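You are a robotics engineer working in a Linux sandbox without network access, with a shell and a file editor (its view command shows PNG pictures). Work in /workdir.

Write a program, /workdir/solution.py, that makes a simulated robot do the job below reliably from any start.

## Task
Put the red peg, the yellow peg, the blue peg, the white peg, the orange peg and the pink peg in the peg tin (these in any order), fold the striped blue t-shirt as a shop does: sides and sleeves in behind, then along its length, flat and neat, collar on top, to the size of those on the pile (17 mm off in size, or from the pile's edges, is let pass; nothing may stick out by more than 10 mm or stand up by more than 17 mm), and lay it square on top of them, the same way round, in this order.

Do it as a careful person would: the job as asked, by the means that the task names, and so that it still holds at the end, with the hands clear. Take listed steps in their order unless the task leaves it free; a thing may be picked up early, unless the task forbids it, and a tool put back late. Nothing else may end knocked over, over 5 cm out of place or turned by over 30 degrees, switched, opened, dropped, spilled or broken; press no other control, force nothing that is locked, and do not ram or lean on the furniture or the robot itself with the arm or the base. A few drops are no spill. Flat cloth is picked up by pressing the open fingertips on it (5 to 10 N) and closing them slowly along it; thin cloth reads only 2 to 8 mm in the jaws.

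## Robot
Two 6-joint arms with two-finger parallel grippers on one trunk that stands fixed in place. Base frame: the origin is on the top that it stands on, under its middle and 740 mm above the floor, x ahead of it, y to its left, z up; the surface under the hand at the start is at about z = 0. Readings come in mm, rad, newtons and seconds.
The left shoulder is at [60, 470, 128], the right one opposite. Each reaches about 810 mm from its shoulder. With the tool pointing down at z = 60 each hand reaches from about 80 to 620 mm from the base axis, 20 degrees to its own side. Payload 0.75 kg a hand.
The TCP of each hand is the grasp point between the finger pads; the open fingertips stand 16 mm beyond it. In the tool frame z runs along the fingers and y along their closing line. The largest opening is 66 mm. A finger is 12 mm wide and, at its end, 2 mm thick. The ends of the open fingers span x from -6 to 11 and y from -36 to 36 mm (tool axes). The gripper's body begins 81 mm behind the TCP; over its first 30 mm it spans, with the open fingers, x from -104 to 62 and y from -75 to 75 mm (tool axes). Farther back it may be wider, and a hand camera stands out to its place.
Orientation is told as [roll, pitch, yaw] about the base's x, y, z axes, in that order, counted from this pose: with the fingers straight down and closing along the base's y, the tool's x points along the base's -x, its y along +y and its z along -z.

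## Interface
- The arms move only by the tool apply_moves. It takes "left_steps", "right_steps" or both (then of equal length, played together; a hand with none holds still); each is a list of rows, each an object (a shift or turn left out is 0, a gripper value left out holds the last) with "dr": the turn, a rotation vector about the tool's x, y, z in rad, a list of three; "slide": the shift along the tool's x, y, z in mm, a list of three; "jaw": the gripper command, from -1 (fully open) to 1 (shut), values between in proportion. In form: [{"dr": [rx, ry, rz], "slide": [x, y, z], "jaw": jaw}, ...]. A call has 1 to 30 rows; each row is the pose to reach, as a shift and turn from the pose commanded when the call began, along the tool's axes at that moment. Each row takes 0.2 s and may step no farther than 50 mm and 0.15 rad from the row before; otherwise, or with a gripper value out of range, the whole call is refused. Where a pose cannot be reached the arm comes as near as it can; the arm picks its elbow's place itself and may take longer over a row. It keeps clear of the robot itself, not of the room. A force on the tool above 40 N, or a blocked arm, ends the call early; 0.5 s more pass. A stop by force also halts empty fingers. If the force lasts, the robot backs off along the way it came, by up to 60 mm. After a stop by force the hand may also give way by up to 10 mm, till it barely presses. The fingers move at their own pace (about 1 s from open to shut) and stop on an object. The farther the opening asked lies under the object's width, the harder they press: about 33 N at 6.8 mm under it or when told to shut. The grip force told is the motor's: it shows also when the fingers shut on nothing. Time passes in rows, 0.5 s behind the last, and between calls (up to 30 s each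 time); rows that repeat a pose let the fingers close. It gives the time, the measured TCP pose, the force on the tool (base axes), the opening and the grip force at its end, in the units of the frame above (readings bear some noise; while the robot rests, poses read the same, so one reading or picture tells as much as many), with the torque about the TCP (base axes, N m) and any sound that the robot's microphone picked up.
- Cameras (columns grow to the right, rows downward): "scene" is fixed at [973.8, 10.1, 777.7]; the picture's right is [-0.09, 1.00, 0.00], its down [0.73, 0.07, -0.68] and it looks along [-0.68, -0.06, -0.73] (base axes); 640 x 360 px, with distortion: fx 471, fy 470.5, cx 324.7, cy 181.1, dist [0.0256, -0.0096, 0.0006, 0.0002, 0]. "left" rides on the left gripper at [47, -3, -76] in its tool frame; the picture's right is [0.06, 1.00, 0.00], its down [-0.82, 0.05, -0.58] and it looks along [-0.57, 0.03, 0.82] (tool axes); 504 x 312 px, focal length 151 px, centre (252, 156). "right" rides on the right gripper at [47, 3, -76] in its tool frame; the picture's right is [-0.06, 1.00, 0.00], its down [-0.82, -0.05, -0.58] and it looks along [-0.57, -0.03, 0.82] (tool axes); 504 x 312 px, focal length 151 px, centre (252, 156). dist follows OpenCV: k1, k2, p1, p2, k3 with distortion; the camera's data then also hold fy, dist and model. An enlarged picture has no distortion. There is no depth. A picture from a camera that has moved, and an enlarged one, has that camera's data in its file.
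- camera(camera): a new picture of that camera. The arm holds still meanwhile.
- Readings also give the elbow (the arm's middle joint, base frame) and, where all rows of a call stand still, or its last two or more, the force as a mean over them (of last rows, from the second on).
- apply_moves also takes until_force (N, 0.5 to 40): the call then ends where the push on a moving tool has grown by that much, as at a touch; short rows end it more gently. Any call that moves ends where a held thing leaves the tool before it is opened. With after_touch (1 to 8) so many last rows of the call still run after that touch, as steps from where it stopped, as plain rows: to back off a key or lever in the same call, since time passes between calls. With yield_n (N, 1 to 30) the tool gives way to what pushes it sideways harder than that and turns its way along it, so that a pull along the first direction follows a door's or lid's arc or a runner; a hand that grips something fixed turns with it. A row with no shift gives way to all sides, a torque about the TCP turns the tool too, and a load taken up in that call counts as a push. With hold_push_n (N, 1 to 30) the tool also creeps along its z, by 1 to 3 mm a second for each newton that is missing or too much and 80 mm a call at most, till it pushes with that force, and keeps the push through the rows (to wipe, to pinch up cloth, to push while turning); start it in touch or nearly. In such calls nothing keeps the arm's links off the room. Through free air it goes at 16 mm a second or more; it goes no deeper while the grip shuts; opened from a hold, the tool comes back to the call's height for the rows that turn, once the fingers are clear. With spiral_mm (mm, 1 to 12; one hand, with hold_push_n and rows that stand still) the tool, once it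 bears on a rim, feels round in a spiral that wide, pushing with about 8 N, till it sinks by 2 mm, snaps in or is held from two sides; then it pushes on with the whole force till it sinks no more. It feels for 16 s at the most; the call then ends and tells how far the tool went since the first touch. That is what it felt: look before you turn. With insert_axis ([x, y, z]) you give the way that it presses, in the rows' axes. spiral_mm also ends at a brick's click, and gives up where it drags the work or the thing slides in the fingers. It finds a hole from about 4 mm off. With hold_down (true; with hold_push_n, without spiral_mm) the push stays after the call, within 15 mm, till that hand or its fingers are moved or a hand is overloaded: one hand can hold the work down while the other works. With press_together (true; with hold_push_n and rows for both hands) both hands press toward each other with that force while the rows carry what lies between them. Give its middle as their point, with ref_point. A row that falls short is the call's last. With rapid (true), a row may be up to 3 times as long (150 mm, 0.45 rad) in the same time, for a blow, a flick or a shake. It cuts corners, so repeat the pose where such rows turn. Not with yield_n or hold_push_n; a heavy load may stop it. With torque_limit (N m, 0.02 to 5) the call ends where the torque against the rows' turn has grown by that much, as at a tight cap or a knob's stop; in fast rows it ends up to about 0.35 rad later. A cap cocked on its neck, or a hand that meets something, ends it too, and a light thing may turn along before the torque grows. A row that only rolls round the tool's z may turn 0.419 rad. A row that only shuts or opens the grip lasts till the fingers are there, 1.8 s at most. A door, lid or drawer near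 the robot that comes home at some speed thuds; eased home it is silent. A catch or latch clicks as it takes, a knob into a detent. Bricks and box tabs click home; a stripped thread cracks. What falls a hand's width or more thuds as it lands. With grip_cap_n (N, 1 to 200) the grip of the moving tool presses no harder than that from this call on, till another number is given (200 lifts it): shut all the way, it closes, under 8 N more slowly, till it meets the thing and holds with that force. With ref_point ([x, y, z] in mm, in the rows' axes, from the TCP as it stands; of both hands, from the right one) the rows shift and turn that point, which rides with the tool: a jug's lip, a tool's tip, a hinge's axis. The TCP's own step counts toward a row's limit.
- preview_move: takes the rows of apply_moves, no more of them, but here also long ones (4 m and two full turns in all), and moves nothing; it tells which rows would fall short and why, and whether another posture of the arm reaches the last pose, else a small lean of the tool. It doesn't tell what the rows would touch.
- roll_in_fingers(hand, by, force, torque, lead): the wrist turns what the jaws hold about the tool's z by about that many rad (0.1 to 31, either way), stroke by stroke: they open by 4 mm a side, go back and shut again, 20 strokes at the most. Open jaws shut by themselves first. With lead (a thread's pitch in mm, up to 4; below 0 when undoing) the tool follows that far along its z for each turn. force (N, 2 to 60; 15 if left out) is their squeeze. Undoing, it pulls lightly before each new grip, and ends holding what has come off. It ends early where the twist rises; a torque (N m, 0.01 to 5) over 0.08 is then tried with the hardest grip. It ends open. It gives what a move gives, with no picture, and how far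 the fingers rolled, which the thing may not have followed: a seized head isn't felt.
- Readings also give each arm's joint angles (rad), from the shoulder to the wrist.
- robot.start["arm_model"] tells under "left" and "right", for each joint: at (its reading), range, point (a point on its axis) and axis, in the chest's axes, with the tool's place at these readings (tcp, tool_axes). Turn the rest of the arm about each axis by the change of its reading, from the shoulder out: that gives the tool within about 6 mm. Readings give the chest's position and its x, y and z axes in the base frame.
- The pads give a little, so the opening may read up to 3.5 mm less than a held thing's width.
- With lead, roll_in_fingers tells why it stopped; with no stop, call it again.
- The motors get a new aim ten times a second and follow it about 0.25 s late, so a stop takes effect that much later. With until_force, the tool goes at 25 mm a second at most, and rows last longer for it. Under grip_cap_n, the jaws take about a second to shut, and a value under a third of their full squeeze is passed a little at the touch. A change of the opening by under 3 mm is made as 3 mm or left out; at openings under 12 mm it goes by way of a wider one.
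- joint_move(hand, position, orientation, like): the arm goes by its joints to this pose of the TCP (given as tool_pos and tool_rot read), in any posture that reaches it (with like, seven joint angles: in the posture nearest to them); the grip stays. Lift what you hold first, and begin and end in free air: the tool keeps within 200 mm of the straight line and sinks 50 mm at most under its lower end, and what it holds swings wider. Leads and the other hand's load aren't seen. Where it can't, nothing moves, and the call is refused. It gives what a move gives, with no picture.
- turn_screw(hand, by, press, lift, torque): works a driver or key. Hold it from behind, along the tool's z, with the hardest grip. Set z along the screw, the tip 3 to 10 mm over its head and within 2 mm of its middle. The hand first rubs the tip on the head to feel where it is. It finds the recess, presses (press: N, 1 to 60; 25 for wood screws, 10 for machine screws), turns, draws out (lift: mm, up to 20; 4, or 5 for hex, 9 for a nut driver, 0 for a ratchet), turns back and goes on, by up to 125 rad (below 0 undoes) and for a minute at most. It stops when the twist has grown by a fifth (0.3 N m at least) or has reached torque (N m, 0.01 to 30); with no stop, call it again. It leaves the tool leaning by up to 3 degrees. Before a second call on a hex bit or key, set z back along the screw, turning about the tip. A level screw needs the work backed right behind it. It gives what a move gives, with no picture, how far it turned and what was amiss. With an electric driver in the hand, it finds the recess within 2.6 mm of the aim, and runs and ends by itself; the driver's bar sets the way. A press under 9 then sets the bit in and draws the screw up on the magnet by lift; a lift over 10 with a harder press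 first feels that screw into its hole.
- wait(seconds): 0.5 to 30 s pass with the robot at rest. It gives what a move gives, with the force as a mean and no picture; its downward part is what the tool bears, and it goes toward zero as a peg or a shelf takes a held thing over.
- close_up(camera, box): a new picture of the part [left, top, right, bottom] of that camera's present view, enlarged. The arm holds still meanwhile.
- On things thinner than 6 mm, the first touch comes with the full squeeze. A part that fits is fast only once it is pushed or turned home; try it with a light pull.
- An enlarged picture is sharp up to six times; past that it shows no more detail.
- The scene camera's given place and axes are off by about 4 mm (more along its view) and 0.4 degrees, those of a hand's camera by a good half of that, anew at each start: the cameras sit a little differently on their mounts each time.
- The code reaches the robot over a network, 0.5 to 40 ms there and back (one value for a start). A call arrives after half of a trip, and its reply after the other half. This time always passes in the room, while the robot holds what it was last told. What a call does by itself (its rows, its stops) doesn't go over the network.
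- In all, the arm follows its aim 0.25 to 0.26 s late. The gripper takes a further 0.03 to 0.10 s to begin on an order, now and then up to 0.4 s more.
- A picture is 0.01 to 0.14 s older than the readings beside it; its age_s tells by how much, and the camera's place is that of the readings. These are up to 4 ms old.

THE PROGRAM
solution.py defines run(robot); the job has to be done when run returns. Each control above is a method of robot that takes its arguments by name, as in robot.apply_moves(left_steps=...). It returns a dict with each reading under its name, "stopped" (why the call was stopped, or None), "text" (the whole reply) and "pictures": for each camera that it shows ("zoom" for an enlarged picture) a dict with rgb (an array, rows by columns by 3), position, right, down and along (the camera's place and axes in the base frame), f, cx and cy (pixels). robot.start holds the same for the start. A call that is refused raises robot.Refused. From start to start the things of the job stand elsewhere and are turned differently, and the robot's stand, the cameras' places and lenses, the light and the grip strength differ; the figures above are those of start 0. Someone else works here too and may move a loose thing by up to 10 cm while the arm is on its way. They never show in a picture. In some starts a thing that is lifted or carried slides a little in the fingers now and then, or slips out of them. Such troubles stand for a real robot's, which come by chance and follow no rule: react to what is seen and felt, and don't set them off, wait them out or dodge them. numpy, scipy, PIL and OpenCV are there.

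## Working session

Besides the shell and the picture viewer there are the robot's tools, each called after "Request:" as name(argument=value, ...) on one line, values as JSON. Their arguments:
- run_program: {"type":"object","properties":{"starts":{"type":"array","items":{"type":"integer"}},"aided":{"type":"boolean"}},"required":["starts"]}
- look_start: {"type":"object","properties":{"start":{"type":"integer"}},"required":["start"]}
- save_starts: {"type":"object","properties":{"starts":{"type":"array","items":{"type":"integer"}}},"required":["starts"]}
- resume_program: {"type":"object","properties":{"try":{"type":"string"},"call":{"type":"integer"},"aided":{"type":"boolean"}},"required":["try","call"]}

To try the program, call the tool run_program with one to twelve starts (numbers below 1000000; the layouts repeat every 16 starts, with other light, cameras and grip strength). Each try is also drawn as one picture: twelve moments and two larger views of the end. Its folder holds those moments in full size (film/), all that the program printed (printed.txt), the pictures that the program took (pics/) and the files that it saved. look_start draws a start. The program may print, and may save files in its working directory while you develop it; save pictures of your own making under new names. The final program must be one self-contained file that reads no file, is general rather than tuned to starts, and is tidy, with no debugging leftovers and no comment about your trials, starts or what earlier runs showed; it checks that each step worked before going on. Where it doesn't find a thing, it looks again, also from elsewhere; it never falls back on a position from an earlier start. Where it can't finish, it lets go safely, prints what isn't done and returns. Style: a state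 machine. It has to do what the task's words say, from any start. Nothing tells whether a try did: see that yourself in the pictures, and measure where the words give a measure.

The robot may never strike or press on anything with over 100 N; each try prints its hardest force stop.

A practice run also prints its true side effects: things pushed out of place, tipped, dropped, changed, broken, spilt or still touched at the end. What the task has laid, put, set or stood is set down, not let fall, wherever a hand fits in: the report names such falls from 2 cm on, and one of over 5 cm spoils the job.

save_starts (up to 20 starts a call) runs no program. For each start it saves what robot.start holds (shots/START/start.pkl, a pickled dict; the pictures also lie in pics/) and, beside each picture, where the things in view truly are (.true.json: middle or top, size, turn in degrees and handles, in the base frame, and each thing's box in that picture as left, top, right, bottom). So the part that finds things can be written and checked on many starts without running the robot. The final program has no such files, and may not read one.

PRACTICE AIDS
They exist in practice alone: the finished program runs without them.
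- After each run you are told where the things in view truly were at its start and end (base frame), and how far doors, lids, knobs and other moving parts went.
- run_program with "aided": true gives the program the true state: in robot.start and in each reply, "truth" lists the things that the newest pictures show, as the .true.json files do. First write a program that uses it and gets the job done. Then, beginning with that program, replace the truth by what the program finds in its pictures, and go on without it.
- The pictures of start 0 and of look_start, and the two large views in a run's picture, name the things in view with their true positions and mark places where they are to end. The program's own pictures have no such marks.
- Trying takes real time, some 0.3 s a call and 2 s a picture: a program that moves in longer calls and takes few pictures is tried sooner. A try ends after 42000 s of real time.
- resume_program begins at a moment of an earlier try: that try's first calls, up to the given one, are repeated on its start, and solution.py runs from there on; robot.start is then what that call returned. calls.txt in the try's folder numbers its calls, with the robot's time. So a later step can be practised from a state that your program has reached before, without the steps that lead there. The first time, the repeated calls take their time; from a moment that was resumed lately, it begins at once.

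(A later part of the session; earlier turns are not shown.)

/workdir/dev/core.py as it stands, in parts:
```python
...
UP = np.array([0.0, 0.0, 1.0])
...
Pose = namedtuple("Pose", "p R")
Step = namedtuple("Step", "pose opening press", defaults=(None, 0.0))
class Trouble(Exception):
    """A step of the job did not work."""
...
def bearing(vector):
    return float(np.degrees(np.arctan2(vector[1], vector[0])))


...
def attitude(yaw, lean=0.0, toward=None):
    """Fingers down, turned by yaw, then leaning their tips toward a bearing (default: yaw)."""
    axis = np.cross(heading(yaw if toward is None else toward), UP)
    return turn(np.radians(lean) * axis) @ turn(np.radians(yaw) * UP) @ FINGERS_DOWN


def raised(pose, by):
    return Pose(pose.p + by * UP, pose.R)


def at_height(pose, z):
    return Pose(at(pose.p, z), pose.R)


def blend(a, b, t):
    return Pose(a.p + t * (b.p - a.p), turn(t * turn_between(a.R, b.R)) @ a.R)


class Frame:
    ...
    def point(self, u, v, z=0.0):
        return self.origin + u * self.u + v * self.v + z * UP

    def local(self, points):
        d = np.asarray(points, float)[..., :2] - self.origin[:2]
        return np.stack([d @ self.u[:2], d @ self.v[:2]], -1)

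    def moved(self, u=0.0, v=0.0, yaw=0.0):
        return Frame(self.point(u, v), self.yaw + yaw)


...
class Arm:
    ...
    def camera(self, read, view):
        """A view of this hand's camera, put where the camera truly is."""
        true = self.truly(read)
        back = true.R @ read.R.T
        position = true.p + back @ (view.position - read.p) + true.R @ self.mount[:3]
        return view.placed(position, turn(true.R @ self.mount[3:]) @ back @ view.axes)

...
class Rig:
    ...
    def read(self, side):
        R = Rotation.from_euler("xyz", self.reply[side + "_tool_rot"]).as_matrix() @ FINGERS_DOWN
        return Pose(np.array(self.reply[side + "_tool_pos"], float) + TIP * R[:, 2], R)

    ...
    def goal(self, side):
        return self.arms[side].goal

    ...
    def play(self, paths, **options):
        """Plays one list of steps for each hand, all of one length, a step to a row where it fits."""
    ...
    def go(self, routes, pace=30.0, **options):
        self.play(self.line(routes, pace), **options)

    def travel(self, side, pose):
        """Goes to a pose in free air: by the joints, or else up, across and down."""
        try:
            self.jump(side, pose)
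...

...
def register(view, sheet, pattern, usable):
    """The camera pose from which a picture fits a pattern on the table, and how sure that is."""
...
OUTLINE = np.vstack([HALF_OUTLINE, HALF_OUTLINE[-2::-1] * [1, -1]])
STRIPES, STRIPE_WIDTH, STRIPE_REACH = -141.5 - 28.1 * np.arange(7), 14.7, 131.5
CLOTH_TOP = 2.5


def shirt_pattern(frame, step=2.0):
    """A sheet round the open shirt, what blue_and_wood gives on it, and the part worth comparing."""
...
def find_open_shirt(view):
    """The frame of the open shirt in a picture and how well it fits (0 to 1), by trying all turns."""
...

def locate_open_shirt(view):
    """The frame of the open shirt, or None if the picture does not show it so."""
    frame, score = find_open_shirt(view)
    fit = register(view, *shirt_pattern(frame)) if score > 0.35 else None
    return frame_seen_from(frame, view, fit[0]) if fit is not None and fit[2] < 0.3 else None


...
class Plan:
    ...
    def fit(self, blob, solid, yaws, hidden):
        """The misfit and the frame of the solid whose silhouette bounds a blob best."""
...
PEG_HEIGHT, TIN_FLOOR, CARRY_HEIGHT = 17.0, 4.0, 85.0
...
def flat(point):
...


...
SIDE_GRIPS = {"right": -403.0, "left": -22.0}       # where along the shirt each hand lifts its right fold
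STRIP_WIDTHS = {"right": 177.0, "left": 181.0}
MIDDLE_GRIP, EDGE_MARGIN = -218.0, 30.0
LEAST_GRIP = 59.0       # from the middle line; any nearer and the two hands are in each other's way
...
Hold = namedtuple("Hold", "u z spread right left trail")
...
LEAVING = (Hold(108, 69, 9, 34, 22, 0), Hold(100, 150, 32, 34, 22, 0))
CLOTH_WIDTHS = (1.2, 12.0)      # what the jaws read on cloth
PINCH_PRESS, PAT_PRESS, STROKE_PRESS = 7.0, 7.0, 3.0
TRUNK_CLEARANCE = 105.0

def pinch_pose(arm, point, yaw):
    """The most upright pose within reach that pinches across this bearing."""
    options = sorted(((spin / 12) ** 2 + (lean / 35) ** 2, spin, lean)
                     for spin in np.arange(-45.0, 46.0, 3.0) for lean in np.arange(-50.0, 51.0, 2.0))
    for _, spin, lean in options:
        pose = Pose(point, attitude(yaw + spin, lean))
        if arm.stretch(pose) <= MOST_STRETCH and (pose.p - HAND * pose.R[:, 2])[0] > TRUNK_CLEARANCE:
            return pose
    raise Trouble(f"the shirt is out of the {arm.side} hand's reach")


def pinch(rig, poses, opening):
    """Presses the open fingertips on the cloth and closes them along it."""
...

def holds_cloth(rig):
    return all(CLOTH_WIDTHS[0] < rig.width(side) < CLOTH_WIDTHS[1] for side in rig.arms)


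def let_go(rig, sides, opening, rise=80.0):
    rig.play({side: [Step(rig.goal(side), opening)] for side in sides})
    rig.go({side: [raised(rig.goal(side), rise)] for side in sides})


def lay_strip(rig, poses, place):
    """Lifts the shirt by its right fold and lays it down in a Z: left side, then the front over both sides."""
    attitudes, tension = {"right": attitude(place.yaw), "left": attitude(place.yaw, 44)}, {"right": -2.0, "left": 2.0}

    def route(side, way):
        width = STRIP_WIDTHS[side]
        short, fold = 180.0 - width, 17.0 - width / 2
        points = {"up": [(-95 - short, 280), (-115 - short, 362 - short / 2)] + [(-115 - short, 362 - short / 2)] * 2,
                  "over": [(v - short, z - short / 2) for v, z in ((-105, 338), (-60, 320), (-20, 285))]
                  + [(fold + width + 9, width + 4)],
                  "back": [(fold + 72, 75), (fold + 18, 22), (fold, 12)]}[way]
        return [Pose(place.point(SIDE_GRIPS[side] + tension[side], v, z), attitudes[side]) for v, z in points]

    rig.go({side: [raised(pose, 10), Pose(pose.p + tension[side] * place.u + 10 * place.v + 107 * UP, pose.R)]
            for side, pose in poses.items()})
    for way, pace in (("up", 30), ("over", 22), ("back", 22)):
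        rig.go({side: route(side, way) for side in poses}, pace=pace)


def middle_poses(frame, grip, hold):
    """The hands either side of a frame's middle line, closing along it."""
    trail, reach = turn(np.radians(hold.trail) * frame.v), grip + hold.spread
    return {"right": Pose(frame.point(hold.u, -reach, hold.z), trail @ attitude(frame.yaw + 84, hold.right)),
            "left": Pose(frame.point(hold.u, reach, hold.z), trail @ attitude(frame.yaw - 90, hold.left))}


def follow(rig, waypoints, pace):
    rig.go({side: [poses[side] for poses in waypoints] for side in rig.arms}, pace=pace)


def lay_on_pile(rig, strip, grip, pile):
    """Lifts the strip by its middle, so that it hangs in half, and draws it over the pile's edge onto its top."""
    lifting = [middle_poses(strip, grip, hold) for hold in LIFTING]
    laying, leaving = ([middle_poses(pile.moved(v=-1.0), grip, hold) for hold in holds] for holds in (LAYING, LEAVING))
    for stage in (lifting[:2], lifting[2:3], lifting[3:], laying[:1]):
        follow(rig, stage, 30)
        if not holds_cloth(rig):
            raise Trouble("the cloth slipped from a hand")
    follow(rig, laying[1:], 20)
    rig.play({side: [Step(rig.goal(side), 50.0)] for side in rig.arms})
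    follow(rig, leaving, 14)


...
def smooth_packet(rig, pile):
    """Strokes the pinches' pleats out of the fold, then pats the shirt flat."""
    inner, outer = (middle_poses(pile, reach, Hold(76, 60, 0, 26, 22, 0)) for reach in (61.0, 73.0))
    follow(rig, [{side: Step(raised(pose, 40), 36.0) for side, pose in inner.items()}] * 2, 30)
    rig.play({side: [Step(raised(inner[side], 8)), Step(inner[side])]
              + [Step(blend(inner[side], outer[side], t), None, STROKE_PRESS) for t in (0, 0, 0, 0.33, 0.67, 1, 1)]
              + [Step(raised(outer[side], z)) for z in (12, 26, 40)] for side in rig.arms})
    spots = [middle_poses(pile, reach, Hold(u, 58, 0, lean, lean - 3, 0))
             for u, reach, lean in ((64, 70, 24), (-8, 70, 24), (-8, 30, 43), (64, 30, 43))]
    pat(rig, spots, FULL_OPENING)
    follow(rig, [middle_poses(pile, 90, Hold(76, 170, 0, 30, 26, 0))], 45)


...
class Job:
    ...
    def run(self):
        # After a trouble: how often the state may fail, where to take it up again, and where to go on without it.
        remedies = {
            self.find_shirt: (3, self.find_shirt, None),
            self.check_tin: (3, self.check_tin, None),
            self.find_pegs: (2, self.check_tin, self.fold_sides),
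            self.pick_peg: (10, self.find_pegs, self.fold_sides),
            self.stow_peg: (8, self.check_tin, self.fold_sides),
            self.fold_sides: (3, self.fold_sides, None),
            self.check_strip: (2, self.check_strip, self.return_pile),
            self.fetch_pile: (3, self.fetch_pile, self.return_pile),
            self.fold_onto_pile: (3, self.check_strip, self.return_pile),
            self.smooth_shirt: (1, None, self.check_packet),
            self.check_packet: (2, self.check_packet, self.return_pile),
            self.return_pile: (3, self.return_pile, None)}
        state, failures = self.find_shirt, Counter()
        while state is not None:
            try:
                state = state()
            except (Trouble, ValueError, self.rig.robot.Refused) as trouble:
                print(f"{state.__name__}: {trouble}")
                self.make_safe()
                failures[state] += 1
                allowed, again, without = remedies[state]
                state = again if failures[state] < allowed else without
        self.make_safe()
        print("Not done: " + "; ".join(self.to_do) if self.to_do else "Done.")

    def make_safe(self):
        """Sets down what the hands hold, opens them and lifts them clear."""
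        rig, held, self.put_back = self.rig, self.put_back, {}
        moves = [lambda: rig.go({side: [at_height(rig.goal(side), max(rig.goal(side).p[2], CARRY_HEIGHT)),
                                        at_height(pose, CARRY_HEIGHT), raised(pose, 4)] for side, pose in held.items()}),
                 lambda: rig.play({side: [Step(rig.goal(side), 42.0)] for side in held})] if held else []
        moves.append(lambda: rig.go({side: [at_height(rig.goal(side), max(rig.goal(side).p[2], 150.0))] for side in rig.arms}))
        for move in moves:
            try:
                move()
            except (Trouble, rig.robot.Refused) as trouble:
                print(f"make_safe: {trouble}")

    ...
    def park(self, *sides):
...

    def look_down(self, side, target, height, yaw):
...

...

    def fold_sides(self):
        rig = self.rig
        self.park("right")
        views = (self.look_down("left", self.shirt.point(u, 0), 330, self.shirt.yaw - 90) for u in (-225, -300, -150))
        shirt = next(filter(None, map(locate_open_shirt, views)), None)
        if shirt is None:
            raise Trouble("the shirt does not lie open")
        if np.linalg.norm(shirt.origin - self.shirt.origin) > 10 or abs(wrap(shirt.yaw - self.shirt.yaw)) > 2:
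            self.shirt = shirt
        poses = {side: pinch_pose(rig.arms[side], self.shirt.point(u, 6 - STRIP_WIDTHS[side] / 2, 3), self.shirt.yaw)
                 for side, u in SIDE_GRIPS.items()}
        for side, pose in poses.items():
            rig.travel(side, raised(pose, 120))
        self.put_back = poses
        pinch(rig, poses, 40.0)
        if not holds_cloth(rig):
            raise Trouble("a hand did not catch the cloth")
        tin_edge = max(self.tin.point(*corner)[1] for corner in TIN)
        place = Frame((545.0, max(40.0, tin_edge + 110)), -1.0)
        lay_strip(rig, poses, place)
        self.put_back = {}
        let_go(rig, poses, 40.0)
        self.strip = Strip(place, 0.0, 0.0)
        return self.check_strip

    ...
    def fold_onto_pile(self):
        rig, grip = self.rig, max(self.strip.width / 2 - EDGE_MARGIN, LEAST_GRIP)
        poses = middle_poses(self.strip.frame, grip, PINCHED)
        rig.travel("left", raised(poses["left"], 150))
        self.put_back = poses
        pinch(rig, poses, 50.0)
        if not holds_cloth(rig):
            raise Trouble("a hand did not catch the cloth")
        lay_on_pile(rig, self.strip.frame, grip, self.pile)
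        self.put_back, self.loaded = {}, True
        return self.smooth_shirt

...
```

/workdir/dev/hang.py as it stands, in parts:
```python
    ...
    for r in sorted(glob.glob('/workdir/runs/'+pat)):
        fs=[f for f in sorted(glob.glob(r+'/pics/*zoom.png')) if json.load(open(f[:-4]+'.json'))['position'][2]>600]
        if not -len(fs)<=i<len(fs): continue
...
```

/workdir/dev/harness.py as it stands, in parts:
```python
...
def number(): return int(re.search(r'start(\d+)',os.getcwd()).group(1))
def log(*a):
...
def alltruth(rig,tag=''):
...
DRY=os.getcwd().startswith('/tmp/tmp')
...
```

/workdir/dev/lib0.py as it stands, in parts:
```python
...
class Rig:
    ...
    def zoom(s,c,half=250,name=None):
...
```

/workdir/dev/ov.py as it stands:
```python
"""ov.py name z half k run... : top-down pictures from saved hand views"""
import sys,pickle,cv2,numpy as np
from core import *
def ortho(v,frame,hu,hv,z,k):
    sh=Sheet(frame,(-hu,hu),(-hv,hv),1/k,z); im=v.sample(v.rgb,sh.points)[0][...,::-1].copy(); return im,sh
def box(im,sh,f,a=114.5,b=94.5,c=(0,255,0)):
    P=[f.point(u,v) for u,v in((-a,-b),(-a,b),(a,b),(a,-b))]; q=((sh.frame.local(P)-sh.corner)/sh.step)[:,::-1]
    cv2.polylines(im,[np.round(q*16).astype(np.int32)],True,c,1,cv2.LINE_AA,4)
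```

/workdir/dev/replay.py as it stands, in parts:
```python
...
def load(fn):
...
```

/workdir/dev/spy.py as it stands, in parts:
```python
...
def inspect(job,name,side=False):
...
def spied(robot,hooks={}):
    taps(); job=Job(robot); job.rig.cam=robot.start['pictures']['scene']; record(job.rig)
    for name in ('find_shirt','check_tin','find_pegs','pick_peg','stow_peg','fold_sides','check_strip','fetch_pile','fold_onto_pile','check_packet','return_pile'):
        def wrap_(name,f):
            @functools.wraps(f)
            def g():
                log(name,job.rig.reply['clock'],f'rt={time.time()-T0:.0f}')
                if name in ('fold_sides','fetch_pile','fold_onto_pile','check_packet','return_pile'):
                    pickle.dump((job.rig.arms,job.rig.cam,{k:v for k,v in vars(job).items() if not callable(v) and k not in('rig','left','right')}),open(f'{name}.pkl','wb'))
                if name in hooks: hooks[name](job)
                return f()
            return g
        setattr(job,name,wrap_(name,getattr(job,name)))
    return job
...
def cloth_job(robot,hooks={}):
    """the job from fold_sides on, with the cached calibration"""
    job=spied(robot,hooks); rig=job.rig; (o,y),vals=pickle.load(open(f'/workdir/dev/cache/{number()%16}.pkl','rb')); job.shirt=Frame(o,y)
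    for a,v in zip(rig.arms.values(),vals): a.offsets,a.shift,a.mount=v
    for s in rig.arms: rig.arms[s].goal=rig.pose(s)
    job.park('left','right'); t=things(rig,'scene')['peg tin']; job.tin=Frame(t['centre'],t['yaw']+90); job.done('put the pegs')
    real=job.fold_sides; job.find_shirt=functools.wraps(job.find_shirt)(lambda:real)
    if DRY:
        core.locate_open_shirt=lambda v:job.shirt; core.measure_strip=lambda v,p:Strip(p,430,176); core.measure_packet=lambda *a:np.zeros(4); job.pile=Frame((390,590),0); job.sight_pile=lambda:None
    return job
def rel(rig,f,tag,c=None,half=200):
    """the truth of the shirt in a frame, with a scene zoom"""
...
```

View /workdir/dev/m.png

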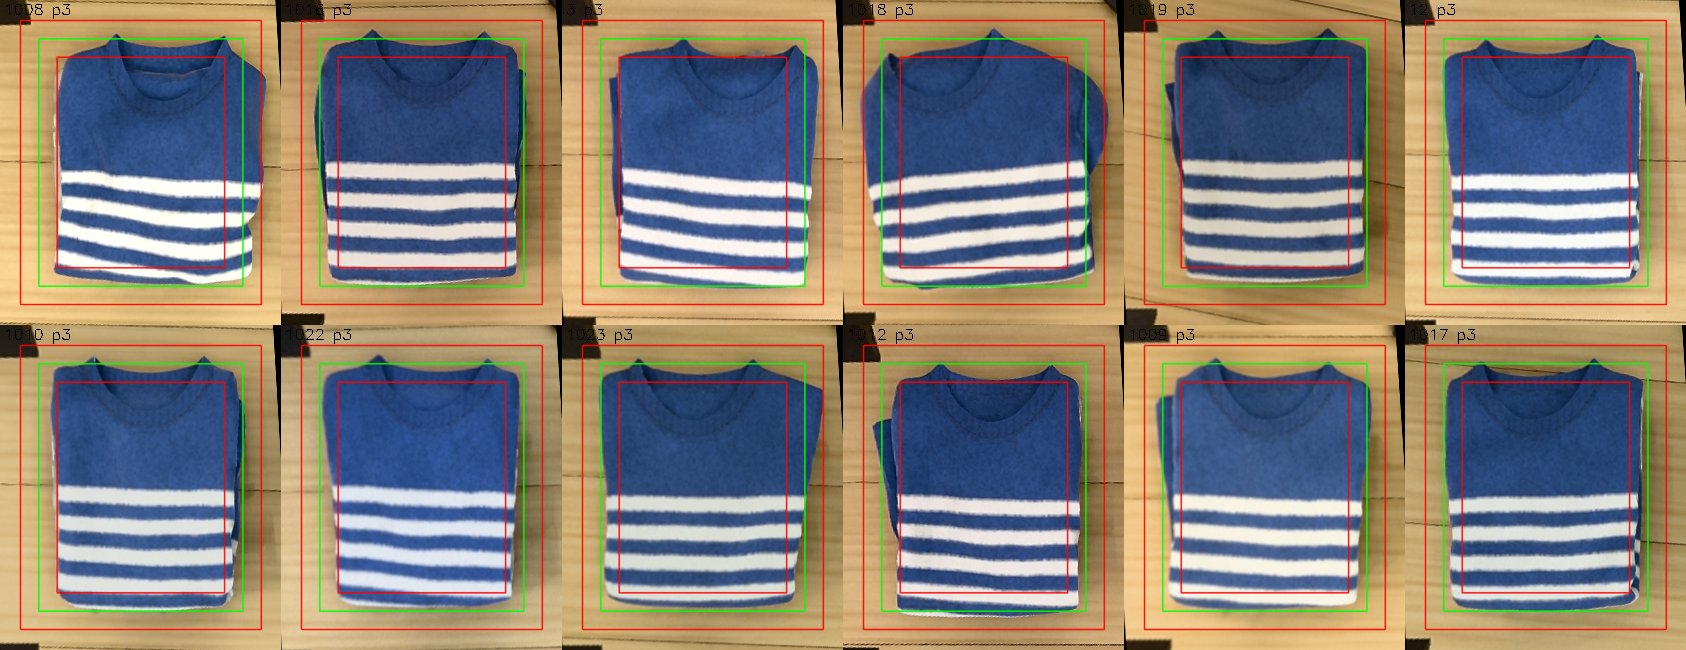

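```bash
cd /workdir/dev; python3 - <<'E'
import glob,cv2,json,numpy as np,pickle
from core import *
from ov import *
rows=[]
for s in (1008,1018,1016):
    r=f'/workdir/runs/029_start{s}'
    fs=[f for f in sorted(glob.glob(r+'/pics/*zoom.png')) if json.load(open(f[:-4]+'.json'))['position'][2]>600 and int(f.split('/')[-1][:3])>140][:3]
    row=[cv2.resize(cv2.imread(f),(560,315)) for f in fs]; cv2.putText(row[0],str(s),(3,14),0,.5,(0,0,255)); rows.append(np.hstack(row))
cv2.imwrite('m.png',np.vstack(rows))
ims=[]
for s,n in ((1018,30),(1018,31)):
    v=pickle.load(open(f'/workdir/runs/029_start{s}/v{n:03d}.view','rb'))[0]; f=locate_open_shirt(v); im,sh=ortho(v,f.moved(-225),290,300,2.5,1.1)
    q=((sh.frame.local([f.point(*p) for p in OUTLINE])-sh.corner)/sh.step)[:,::-1]; cv2.polylines(im,[q.round().astype(np.int32)],True,(0,255,0)); ims.append(im)
    print(register(v,*shirt_pattern(f))[2])
cv2.imwrite('m1.png',np.hstack(ims))
E
sed -n '/^fold_sides/,/^check_strip/p' /workdir/runs/029_start1008/log.txt | cut -c1-150; grep -h -A3 "^fold_sides" /workdir/runs/029_start1018/log.txt | head -3; sed -n '126,136p' /workdir/runs/029_start1018/calls.txt | tr '\n' ';'
```

```text
fold_sides 152.6 rt=523
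   view 30 left None
    locate_open_shirt (573,203,0)
   pinch right 18.0 16.0
   pinch left 0.0 10.0
    shut t=167.9 rt=627 l p=[549.  119.6   2.6] e=[-0.5 -0.1 -0.4] er=[ 0.3  0.  -0.3] F=[ 6.5 -5.7 12.1] w=8.2
    shut t=167.9 rt=627 r p=[167.9 124.6   4.7] e=[-0.5  1.   1.7] er=[ 0.6 -0.5  0.2] F=[ 0.9 14.5 11.7] w=3.9
    up t=172.8 rt=768 l p=[523.  -77.1 358.5] e=[ 0.1 -1.5 -3. ] er=[-0.  -0.1 -0.4] F=[ 1.5 -4.6 -3. ] w=2.0
    up t=172.8 rt=768 r p=[140.8 -78.  359.6] e=[ 2.9 -1.1  2.1] er=[ 0.4 -0.3  0.1] F=[-0.5  0.5 -5.1] w=3.9
  R up top 372.0 own [[-24, -145, 300], [-37, -126, 124], [-356, -107, 44], [-352, -153, 206]] neck [-432, -127, 299] cor [[-18, -114], [-452, -126], 
    over t=177.8 rt=893 l p=[529.8 156.4 181.1] e=[ 2.8  0.5 -1.9] er=[ 0.5 -0.  -0.1] F=[ 10.1 -10.1   0.5] w=2.0
    over t=177.8 rt=893 r p=[146.8 155.9 176.3] e=[ 4.7 -2.6  1.3] er=[-0.2 -0.1 -0.3] F=[ -1.6 -20.   -6.3] w=3.9
  R over top 194.0 own [[-23, 86, 119], [-39, 12, 5], [-350, -49, 2], [-354, 45, 32]] neck [-435, 108, 116] cor [[-42, 3], [-8, 115], [-456, 108], [-3
    back t=181.0 rt=1021 l p=[525.4 -30.   10.5] e=[ 1.7  2.2 -1.5] er=[ 0.4 -0.1 -0.5] F=[-11.4  16.9   2.1] w=2.0
    back t=181.0 rt=1021 r p=[141.3 -22.9  10.4] e=[ 2.5 -1.5 -1.6] er=[-0.2 -0.1 -0.2] F=[ 1.3 12.3 -1.8] w=3.9
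    laid t=181.0 rt=1021 l p=[525.4 -30.   10.5] e=[ 1.7  2.2 -1.5] er=[ 0.4 -0.1 -0.5] F=[-11.4  16.9   2.1] w=2.0
    laid t=181.0 rt=1021 r p=[141.3 -22.9  10.4] e=[ 2.5 -1.5 -1.6] er=[-0.2 -0.1 -0.2] F=[ 1.3 12.3 -1.8] w=3.9
check_strip 184.0 rt=1109
fold_sides 154.3 rt=524
   view 30 left None
    locate_open_shirt (570,203,0)
126 164.9 s apply_moves;127 166.3 s apply_moves;128 167.8 s apply_moves;129 169.5 s apply_moves;130 171.2 s apply_moves;131 172.7 s apply_moves;132 174.4 s apply_moves;133 176.2 s apply_moves;134 178.6 s joint_move;135 180.7 s joint_move;136 180.7 s camera;Traceback (most recent call last):
  File "<stdin>", line 8, in <module>
IndexError: list index out of range
```

View /workdir/dev/m.png

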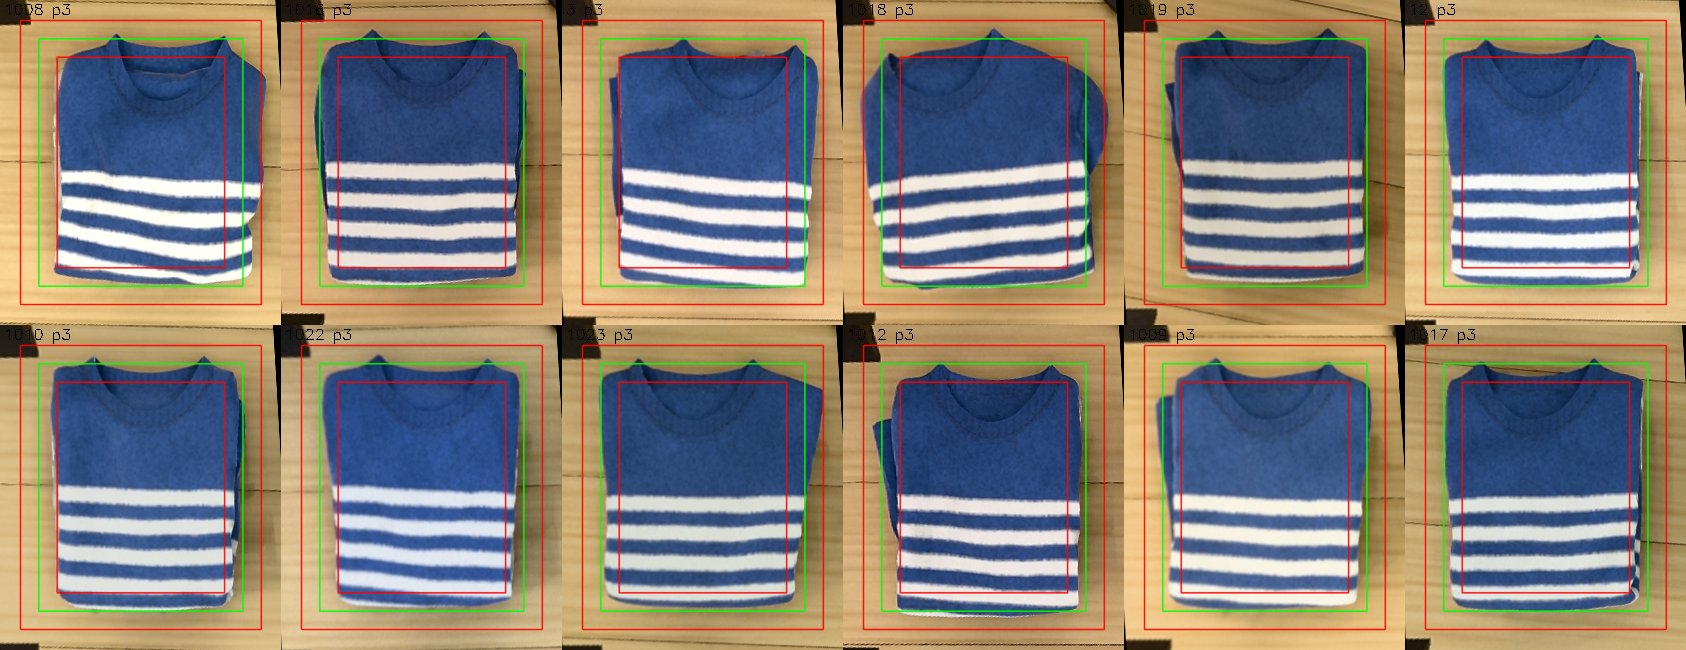

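View /workdir/dev/m1.png

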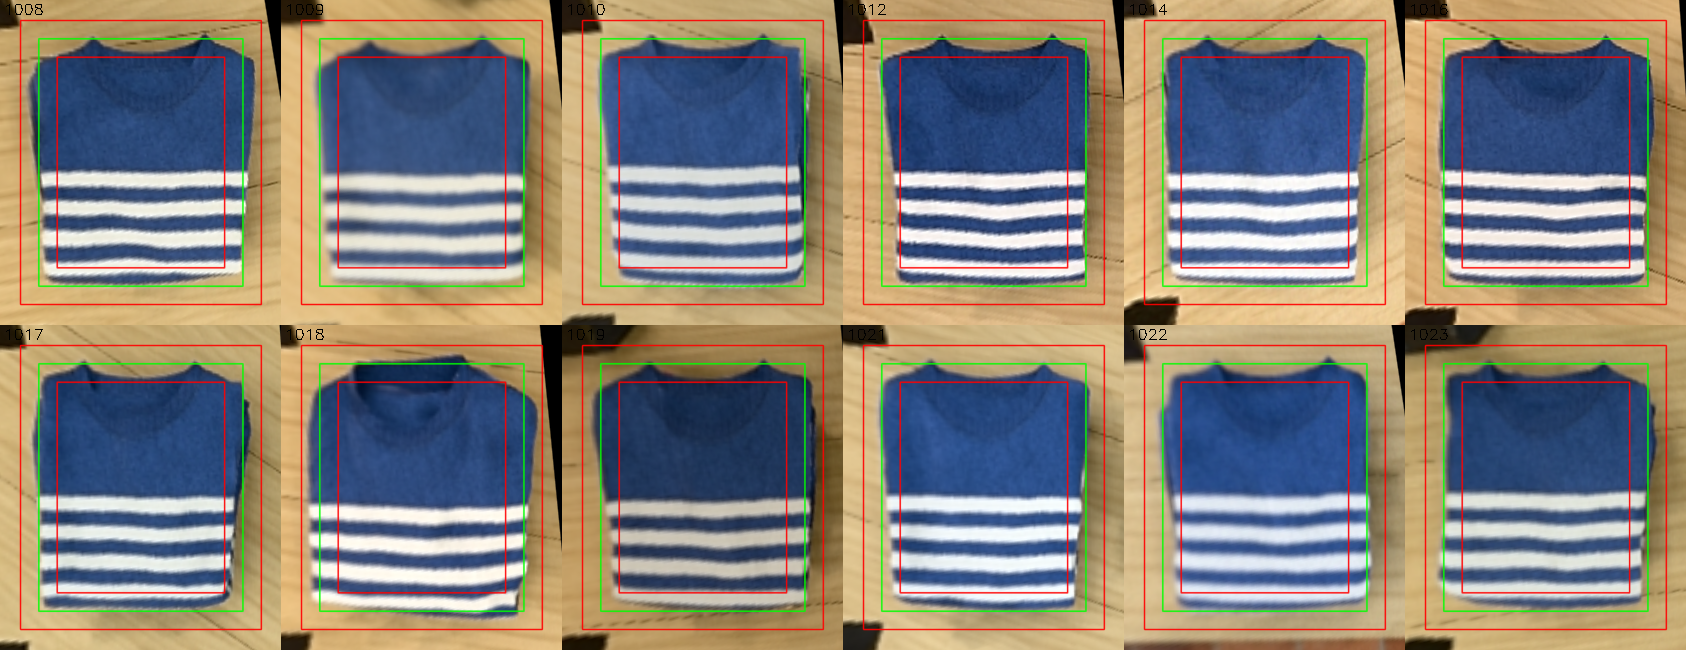

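```bash
cd /workdir/dev; python3 - <<'E'
import glob,cv2,json,numpy as np,pickle
from core import *
from ov import *
rows=[]
for s in (1008,1018,1016):
    r=f'/workdir/runs/029_start{s}'
    fs=[f for f in sorted(glob.glob(r+'/pics/*zoom.png')) if int(f.split('/')[-1][:3])>140][:3]
    row=[cv2.resize(cv2.imread(f),(560,315)) for f in fs]; cv2.putText(row[0],str(s),(3,14),0,.5,(0,0,255)); rows.append(np.hstack(row))
cv2.imwrite('m.png',np.vstack(rows))
ims=[]
for s,n in ((1018,30),(1018,31)):
    v=pickle.load(open(f'/workdir/runs/029_start{s}/v{n:03d}.view','rb'))[0]; f=locate_open_shirt(v); im,sh=ortho(v,f.moved(-225),260,300,2.5,1.0)
    q=((sh.frame.local([f.point(*p) for p in OUTLINE])-sh.corner)/sh.step)[:,::-1]; cv2.polylines(im,[q.round().astype(np.int32)],True,(0,255,0)); ims.append(im)
    print(register(v,*shirt_pattern(f))[2])
b=np.hstack(ims); a=np.vstack(rows); b=np.pad(b,((0,0),(0,a.shape[1]-b.shape[1]),(0,0))); cv2.imwrite('m.png',np.vstack([a,b]))
E
```

```text
0.08743666112422943
0.2571469247341156
```

View /workdir/dev/m.png

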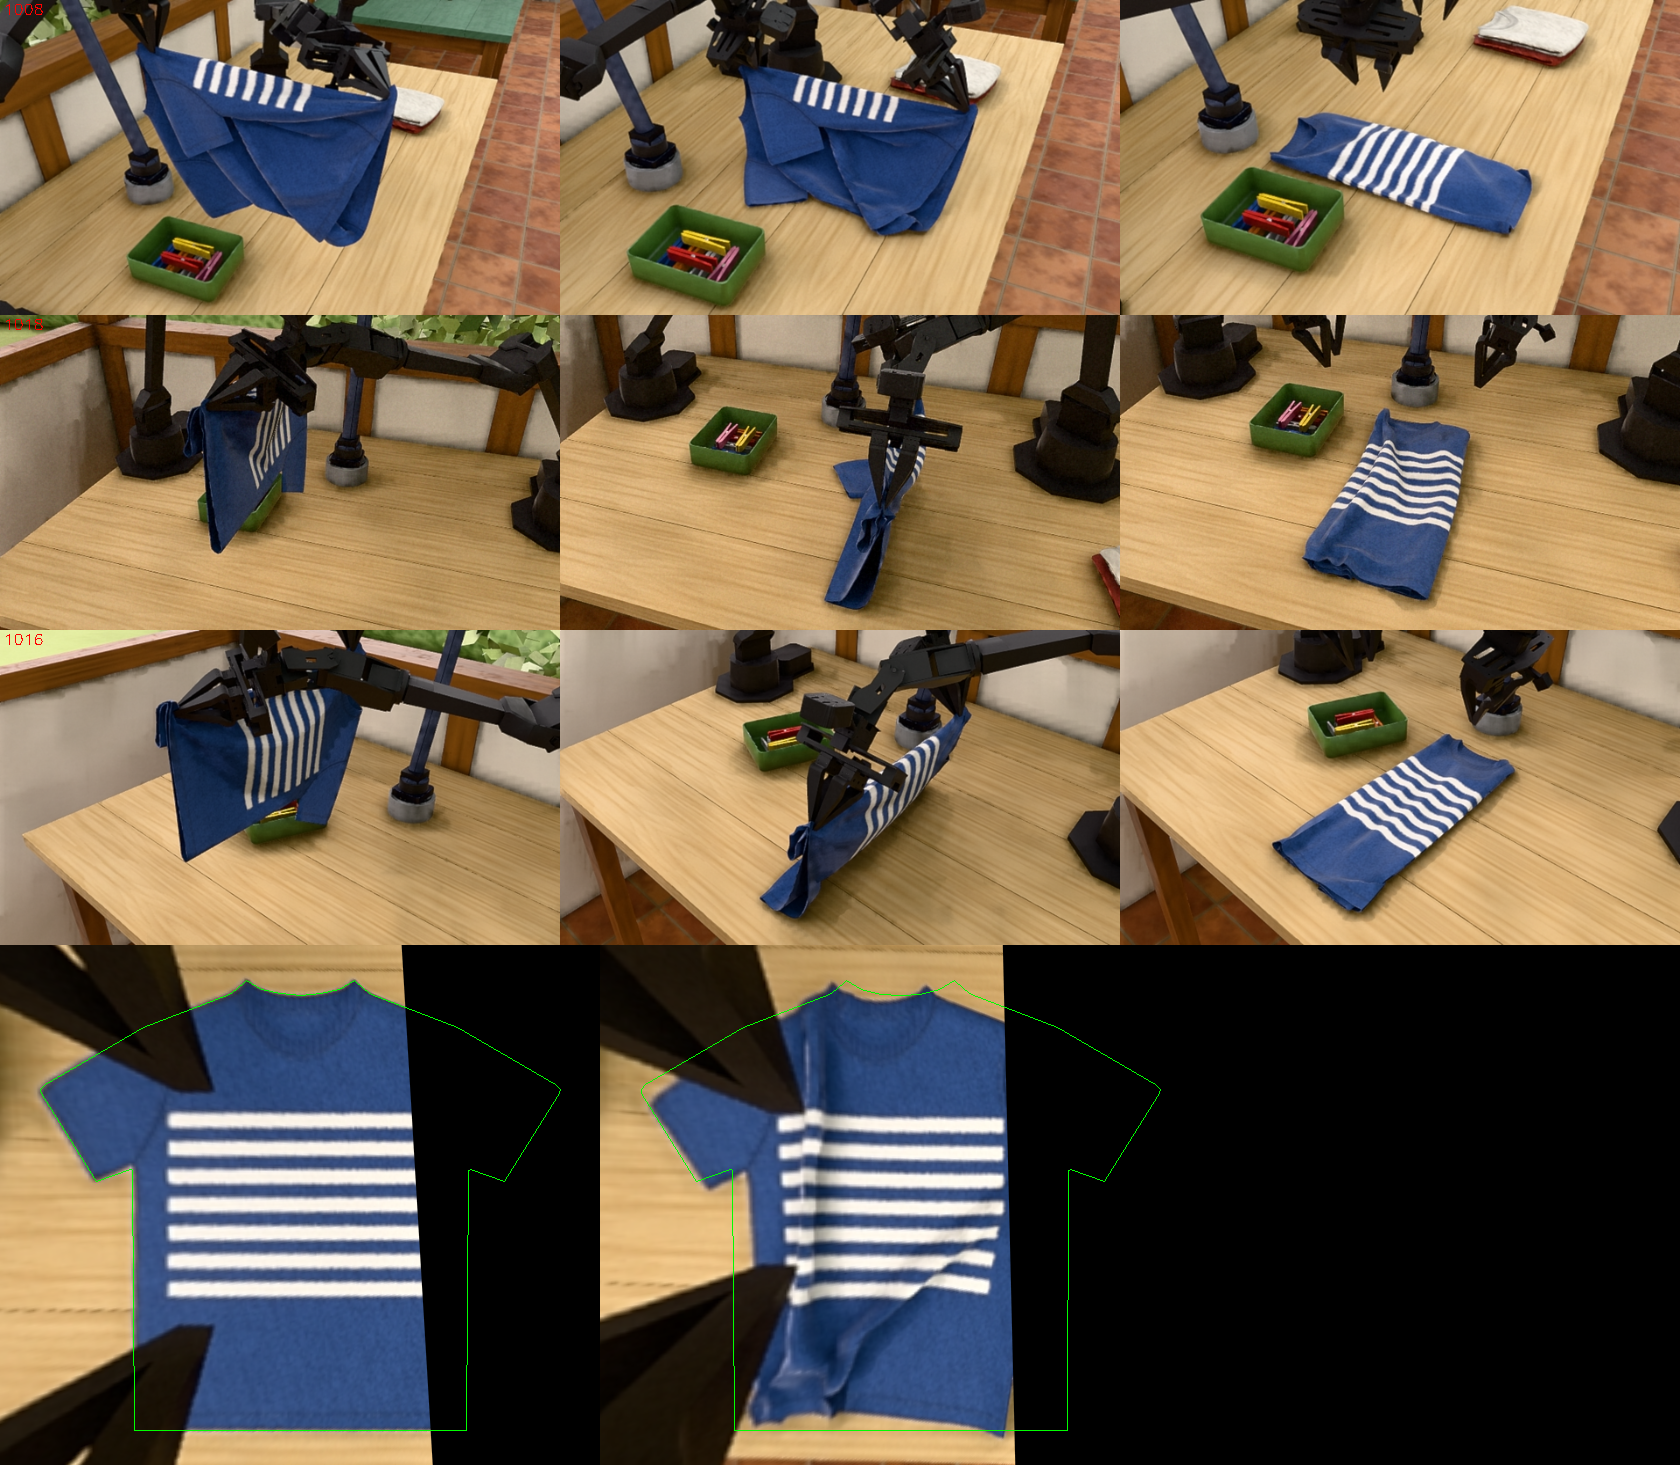

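```bash
cd /workdir/runs; grep -l "left the tool" */printed.txt */log.txt 2>/dev/null; grep -h "left the tool" */log.txt | cut -c1-150 | sort | uniq -c; ls -d 0* | wc -l; python3 - <<'E'
import glob,re
rows=[]
for r in sorted(glob.glob('/workdir/runs/0[12]*')):
    try: t=open(r+'/log.txt').read()
    except: continue
    m=re.search(r'\nfold_sides.*?\ncheck_strip',t,re.S)
    if not m: continue
    w=re.findall(r'(shut|laid) t=\S+ rt=\S+ (l|r) p=\[(.*?)\] e=\[(.*?)\] er=\[(.*?)\] F=\[(.*?)\] w=(\S+)',m.group(0))[-4:]
    if len(w)==4: rows.append((r.split('/')[-1],[float(x[-1]) for x in w]))
print(len(rows))
import numpy as np
W=np.array([w for _,w in rows])
for i,n in enumerate(('shut l','shut r','laid l','laid r')): print(n,np.histogram(W[:,i],[0,2.3,2.7,3.05,3.45,4.05,5,6,7,12])[0])
print([(n,w) for n,w in rows if min(w)<2.85])
E
```

```text
010_start44/printed.txt
029_start1018/printed.txt
010_start44/log.txt
029_start1018/log.txt
      1 PRINT fold_sides: a move was stopped: stopped in row 5 (right hand): the held thing left the tool; the commanded pose is now the measured one
      1 core.Trouble: a move was stopped: stopped in row 8 (left hand): the held thing left the tool; the commanded pose is now the measured one
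182
78
shut l [ 0  0  3 16 16 23 10  0 10]
shut r [ 0  0  0 20 32 20  1  0  5]
laid l [ 1  0 17 23 24 13  0  0  0]
laid r [ 0  0 11 20 41  6  0  0  0]
[('024_start7', [3.0, 7.5, 2.8, 3.2]), ('029_start1008', [8.2, 3.9, 2.0, 3.9]), ('029_start1019', [3.2, 4.4, 2.8, 4.0])]
```

```bash
cd /workdir/dev; python3 - <<'E'
import glob,pickle,re
from core import *
out=[]
for r in sorted(glob.glob('/workdir/runs/02[569]_*')):
    t=open(r+'/log.txt').read(); n=int(re.search(r'\nfold_sides.*\n +view (\d+)',t).group(1))
    v=pickle.load(open(f'{r}/v{n:03d}.view','rb'))[0]; f,s=find_open_shirt(v); out.append(round(register(v,*shirt_pattern(f))[2],3))
print(sorted(out))
E
python3 - <<'E'
import os; os.chdir('/workdir/dev')
p='parts/65_fold.py'; s=open(p).read()
def rep(a,b):
    global s
    assert s.count(a)==1,(a,s.count(a)); s=s.replace(a,b)
rep('''STRIP_WIDTHS = {"right": 177.0, "left": 181.0}
''','''STRIP_WIDTHS = {"right": 175.0, "left": 180.0}
SIDE_LEANS = {"right": 0.0, "left": 42.0}           # the left hand pinches at the lean that its reach demands later
SIDE_TENSION = {"right": -5.0, "left": 5.0}
''')
rep('''CLOTH_WIDTHS = (1.2, 12.0)      # what the jaws read on cloth
''','''CLOTH_WIDTHS = (2.35, 12.0)     # what the jaws read on a pleat of both the shirt's layers
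''')
rep('''    """The most upright pose within reach that pinches across this bearing."""
    options = sorted(((spin / 12) ** 2 + (lean / 35) ** 2, spin, lean)
''','''    """The pose within reach that best pinches across this bearing."""
    options = sorted(((spin / 12) ** 2 + ((lean - SIDE_LEANS[arm.side]) / 35) ** 2, spin, lean)
''')
a=s.index('def holds_cloth'); b=s.index('def let_go')
s=s[:a]+'''def check_hold(rig):
    for side in rig.arms:
        if not CLOTH_WIDTHS[0] < rig.width(side) < CLOTH_WIDTHS[1]:
            raise Trouble(f"the {side} hand has no good hold of the cloth")


'''+s[b:]
a=s.index('def lay_strip'); b=s.index('def middle_poses')
s=s[:a]+'''def stroke(rig, starts, ends, press):
    """Draws the fingertips of both hands over the cloth."""
    follow(rig, [{side: Step(raised(pose, 40), 36.0) for side, pose in starts.items()}] * 2, 30)
    rig.play({side: [Step(raised(start, 8)), Step(start)]
              + [Step(blend(start, ends[side], t), None, press) for t in (0, 0, 0, 0.33, 0.67, 1, 1)]
              + [Step(raised(ends[side], z)) for z in (12, 26, 40)] for side, start in starts.items()})


def draw_flat(rig, shirt):
    """Draws the open shirt's right side outward, which takes the ridge of a pinch out of it."""
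    starts, ends = ({side: Pose(shirt.point(u, v, 3), attitude(shirt.yaw, SIDE_LEANS[side]))
                     for side, u in (("right", -365), ("left", -70))} for v in (-130, -172))
    for side, pose in starts.items():
        rig.travel(side, raised(pose, 120))
    stroke(rig, starts, ends, PINCH_PRESS)
    follow(rig, [{side: raised(pose, 120) for side, pose in ends.items()}], 45)


def lay_strip(rig, poses, place):
    """Lifts the shirt by its right fold and lays it down in a Z: left side, then the front over both sides."""
    def lifted(height):
        return {side: Pose(pose.p + SIDE_TENSION[side] * place.u + height * (UP + 0.1 * place.v), pose.R)
                for side, pose in poses.items()}

    def route(side, way):
        width = STRIP_WIDTHS[side]
        short, fold = 180.0 - width, 17.0 - width / 2
        points = {"up": [(-95 - short, 280), (-115 - short, 362 - short / 2)] + [(-115 - short, 362 - short / 2)] * 2,
                  "over": [(v - short, z - short / 2) for v, z in ((-105, 338), (-60, 320), (-20, 285))]
                  + [(fold + width + 9, width + 4)],
                  "back": [(fold + 72, 75), (fold + 18, 22), (fold, 12)]}[way]
        return [Pose(place.point(SIDE_GRIPS[side] + SIDE_TENSION[side], v, z), attitude(place.yaw, SIDE_LEANS[side]))
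                for v, z in points]

    follow(rig, [{side: raised(pose, 10) for side, pose in poses.items()}, lifted(40)], 15)
    check_hold(rig)
    follow(rig, [lifted(107)], 30)
    check_hold(rig)
    for way, pace in (("up", 30), ("over", 22), ("back", 22)):
        rig.go({side: route(side, way) for side in poses}, pace=pace)


'''+s[b:]
rep('''        if not holds_cloth(rig):
            raise Trouble("the cloth slipped from a hand")
''','''        check_hold(rig)
''')
rep("middle_poses(pile.moved(v=-1.0), grip, hold)","middle_poses(pile, grip, hold)")
a=s.index('    inner, outer = '); b=s.index('    spots = [middle_poses(pile, reach')
s=s[:a]+'''    stroke(rig, *(middle_poses(pile, reach, Hold(76, 60, 0, 26, 22, 0)) for reach in (61.0, 73.0)), STROKE_PRESS)
'''+s[b:]
a=s.index('def follow'); b=s.index('def lay_on_pile'); f=s[a:b]; s=s[:a]+s[b:]
rep('def pinch_pose',f+'def pinch_pose')
open(p,'w').write(s)

p='parts/40_shirt.py'; s=open(p).read()
rep('''def locate_open_shirt(view):
    """The frame of the open shirt, or None if the picture does not show it so."""''','''def locate_open_shirt(view, most_misfit=RUMPLED):
    """The frame of the open shirt, or None if the picture does not show it so."""''')
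rep("fit is not None and fit[2] < 0.3 else None","fit is not None and fit[2] < most_misfit else None")
rep("CLOTH_TOP = 2.5\n","CLOTH_TOP = 2.5\nFLAT, RUMPLED = 0.16, 0.3       # how badly a picture of the open shirt may fit its pattern\n")
open(p,'w').write(s)
p='parts/50_survey.py'; s=open(p).read(); rep("fit[2] < 0.3","fit[2] < RUMPLED"); open(p,'w').write(s)

p='parts/80_job.py'; s=open(p).read()
rep("self.fold_sides: (3, self.fold_sides, None),","self.fold_sides: (4, self.flatten_shirt, None),\n            self.flatten_shirt: (2, self.flatten_shirt, None),")
a=s.index('    def fold_sides(self):'); b=s.index('        if np.linalg.norm(shirt.origin - self.shirt.origin) > 10')
s=s[:a]+'''    def sight_open_shirt(self):
        """The open shirt's frame, and whether it lies flat."""
        self.park("right")
        for u in (-225, -300, -150):
            view = self.look_down("left", self.shirt.point(u, 0), 330, self.shirt.yaw - 90)
            for most_misfit in (FLAT, RUMPLED):
                shirt = locate_open_shirt(view, most_misfit)
                if shirt is not None:
                    return shirt, most_misfit == FLAT
        raise Trouble("the shirt does not lie open")

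    def flatten_shirt(self):
        """Smooths the open shirt after a pinch that came to nothing."""
        for attempt in range(3):
            self.shirt, flat = self.sight_open_shirt()
            if flat and attempt:
                break
            draw_flat(self.rig, self.shirt)
        return self.fold_sides

    def fold_sides(self):
        rig, (shirt, _) = self.rig, self.sight_open_shirt()
'''+s[b:]
rep('''        pinch(rig, poses, 40.0)
        if not holds_cloth(rig):
            raise Trouble("a hand did not catch the cloth")
''','''        pinch(rig, poses, 40.0)
        check_hold(rig)
''')
rep('''        pinch(rig, poses, 50.0)
        if not holds_cloth(rig):
            raise Trouble("a hand did not catch the cloth")
''','''        pinch(rig, poses, 50.0)
        check_hold(rig)
''')
a=s.index('    def make_safe'); b=s.index('        moves.append(')
s=s[:a]+'''    def make_safe(self):
        """Sets down what the hands hold, opens them and lifts them clear."""
        rig, held, self.put_back = self.rig, self.put_back, {}
        far = any(np.linalg.norm((rig.goal(side).p - pose.p)[:2]) > 25 for side, pose in held.items())
        routes = {side: [at_height(rig.goal(side), max(rig.goal(side).p[2], CARRY_HEIGHT)), at_height(pose, CARRY_HEIGHT)] * far
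                  + [raised(pose, 4)] for side, pose in held.items()}
        moves = [lambda: rig.go(routes), lambda: rig.play({side: [Step(rig.goal(side), 42.0)] for side in held})] if held else []
'''+s[b:]
open(p,'w').write(s)
E
python3 build.py
sed -i "s/'stow_peg','fold_sides','check_strip'/'stow_peg','flatten_shirt','fold_sides','check_strip'/; s/core.locate_open_shirt=lambda v:/core.locate_open_shirt=lambda v,m=0:/" spy.py; sed -i "s/core.locate_open_shirt=lambda v:/core.locate_open_shirt=lambda v,m=0:/" dry2.py
cat > /workdir/solution.py <<'E'
import sys; sys.path.insert(0,'/workdir/dev')
from spy import *
STARTS=[1008,1018,1010,1012,1016,1019,1022,1009,3,12,1023,1021]
@guarded
def run(robot):
    k=STARTS.index(number()); var=['none','none','low','slip','none','low','slip','slip','none','low','none','slip'][k]; log('variant',var)
    real=core.check_hold; n=[0]
    def check_hold(rig):
        n[0]+=1; log('    hold',n[0],rig.width('left'),rig.width('right'))
        if var=='low' and n[0]==2: raise Trouble('forced')
        if var=='slip' and n[0]==3: rig.play({'right':[Step(rig.goal('right'),12.0)]}); raise Trouble('forced')
        real(rig)
    core.check_hold=check_hold
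    reg=core.register
    def register(*a):
        r=reg(*a)
        if r and n[0]: log('    misfit',round(r[2],3))
        return r
    core.register=register
    def strip(job):
        rel(job.rig,job.strip.frame,'s0',job.strip.frame.point(-220,0,20),260)
    def see(job):
        if not os.path.exists('p3.top'): job.park('right'); inspect(job,'p3'); rel(job.rig,job.pile,'p3')
    hooks={'fetch_pile':strip,'check_packet':see}
    job=cloth_job(robot,hooks) if DRY else spied(robot,hooks)
    job.run(); alltruth(job.rig,'end')
E
python3 dry.py 1010 12 1021 1009 2>&1 | tail -30; cat $(ls -dt /tmp/tmp*_start1021 | head -1)/log.txt | grep -E "Trace|Error|PRINT|variant|^f"
```

```text
[0.066, 0.066, 0.066, 0.068, 0.068, 0.069, 0.07, 0.071, 0.071, 0.073, 0.073, 0.075, 0.077, 0.077, 0.08, 0.08, 0.08, 0.08, 0.081, 0.081, 0.081, 0.082, 0.085, 0.085, 0.087, 0.087, 0.094, 0.098, 0.099, 0.106, 0.11, 0.112, 0.115, 0.132, 0.136, 0.137]
fold_sides: forced
Done.
1010 ok 86 calls 155 s 13 pics /tmp/tmpkcp6yn15_start1010
fold_sides: forced
Done.
12 ok 86 calls 155 s 13 pics /tmp/tmpo0e0e5ut_start12
fold_sides: forced
  BODY LOW 24 left [561. -13. -11.] -7
  BODY LOW 24 left [561. -13. -11.] -7
Done.
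1021 ok 88 calls 157 s 13 pics /tmp/tmpwn9y1sov_start1021
fold_sides: forced
Done.
1009 ok 88 calls 157 s 13 pics /tmp/tmp9zg9htch_start1009
variant slip
fold_sides 4 rt=7
PRINT fold_sides: forced
flatten_shirt 24.0 rt=7
fold_sides 41.3 rt=7
fetch_pile 73.7 rt=7
fold_onto_pile 91.2 rt=8
PRINT Done.
```

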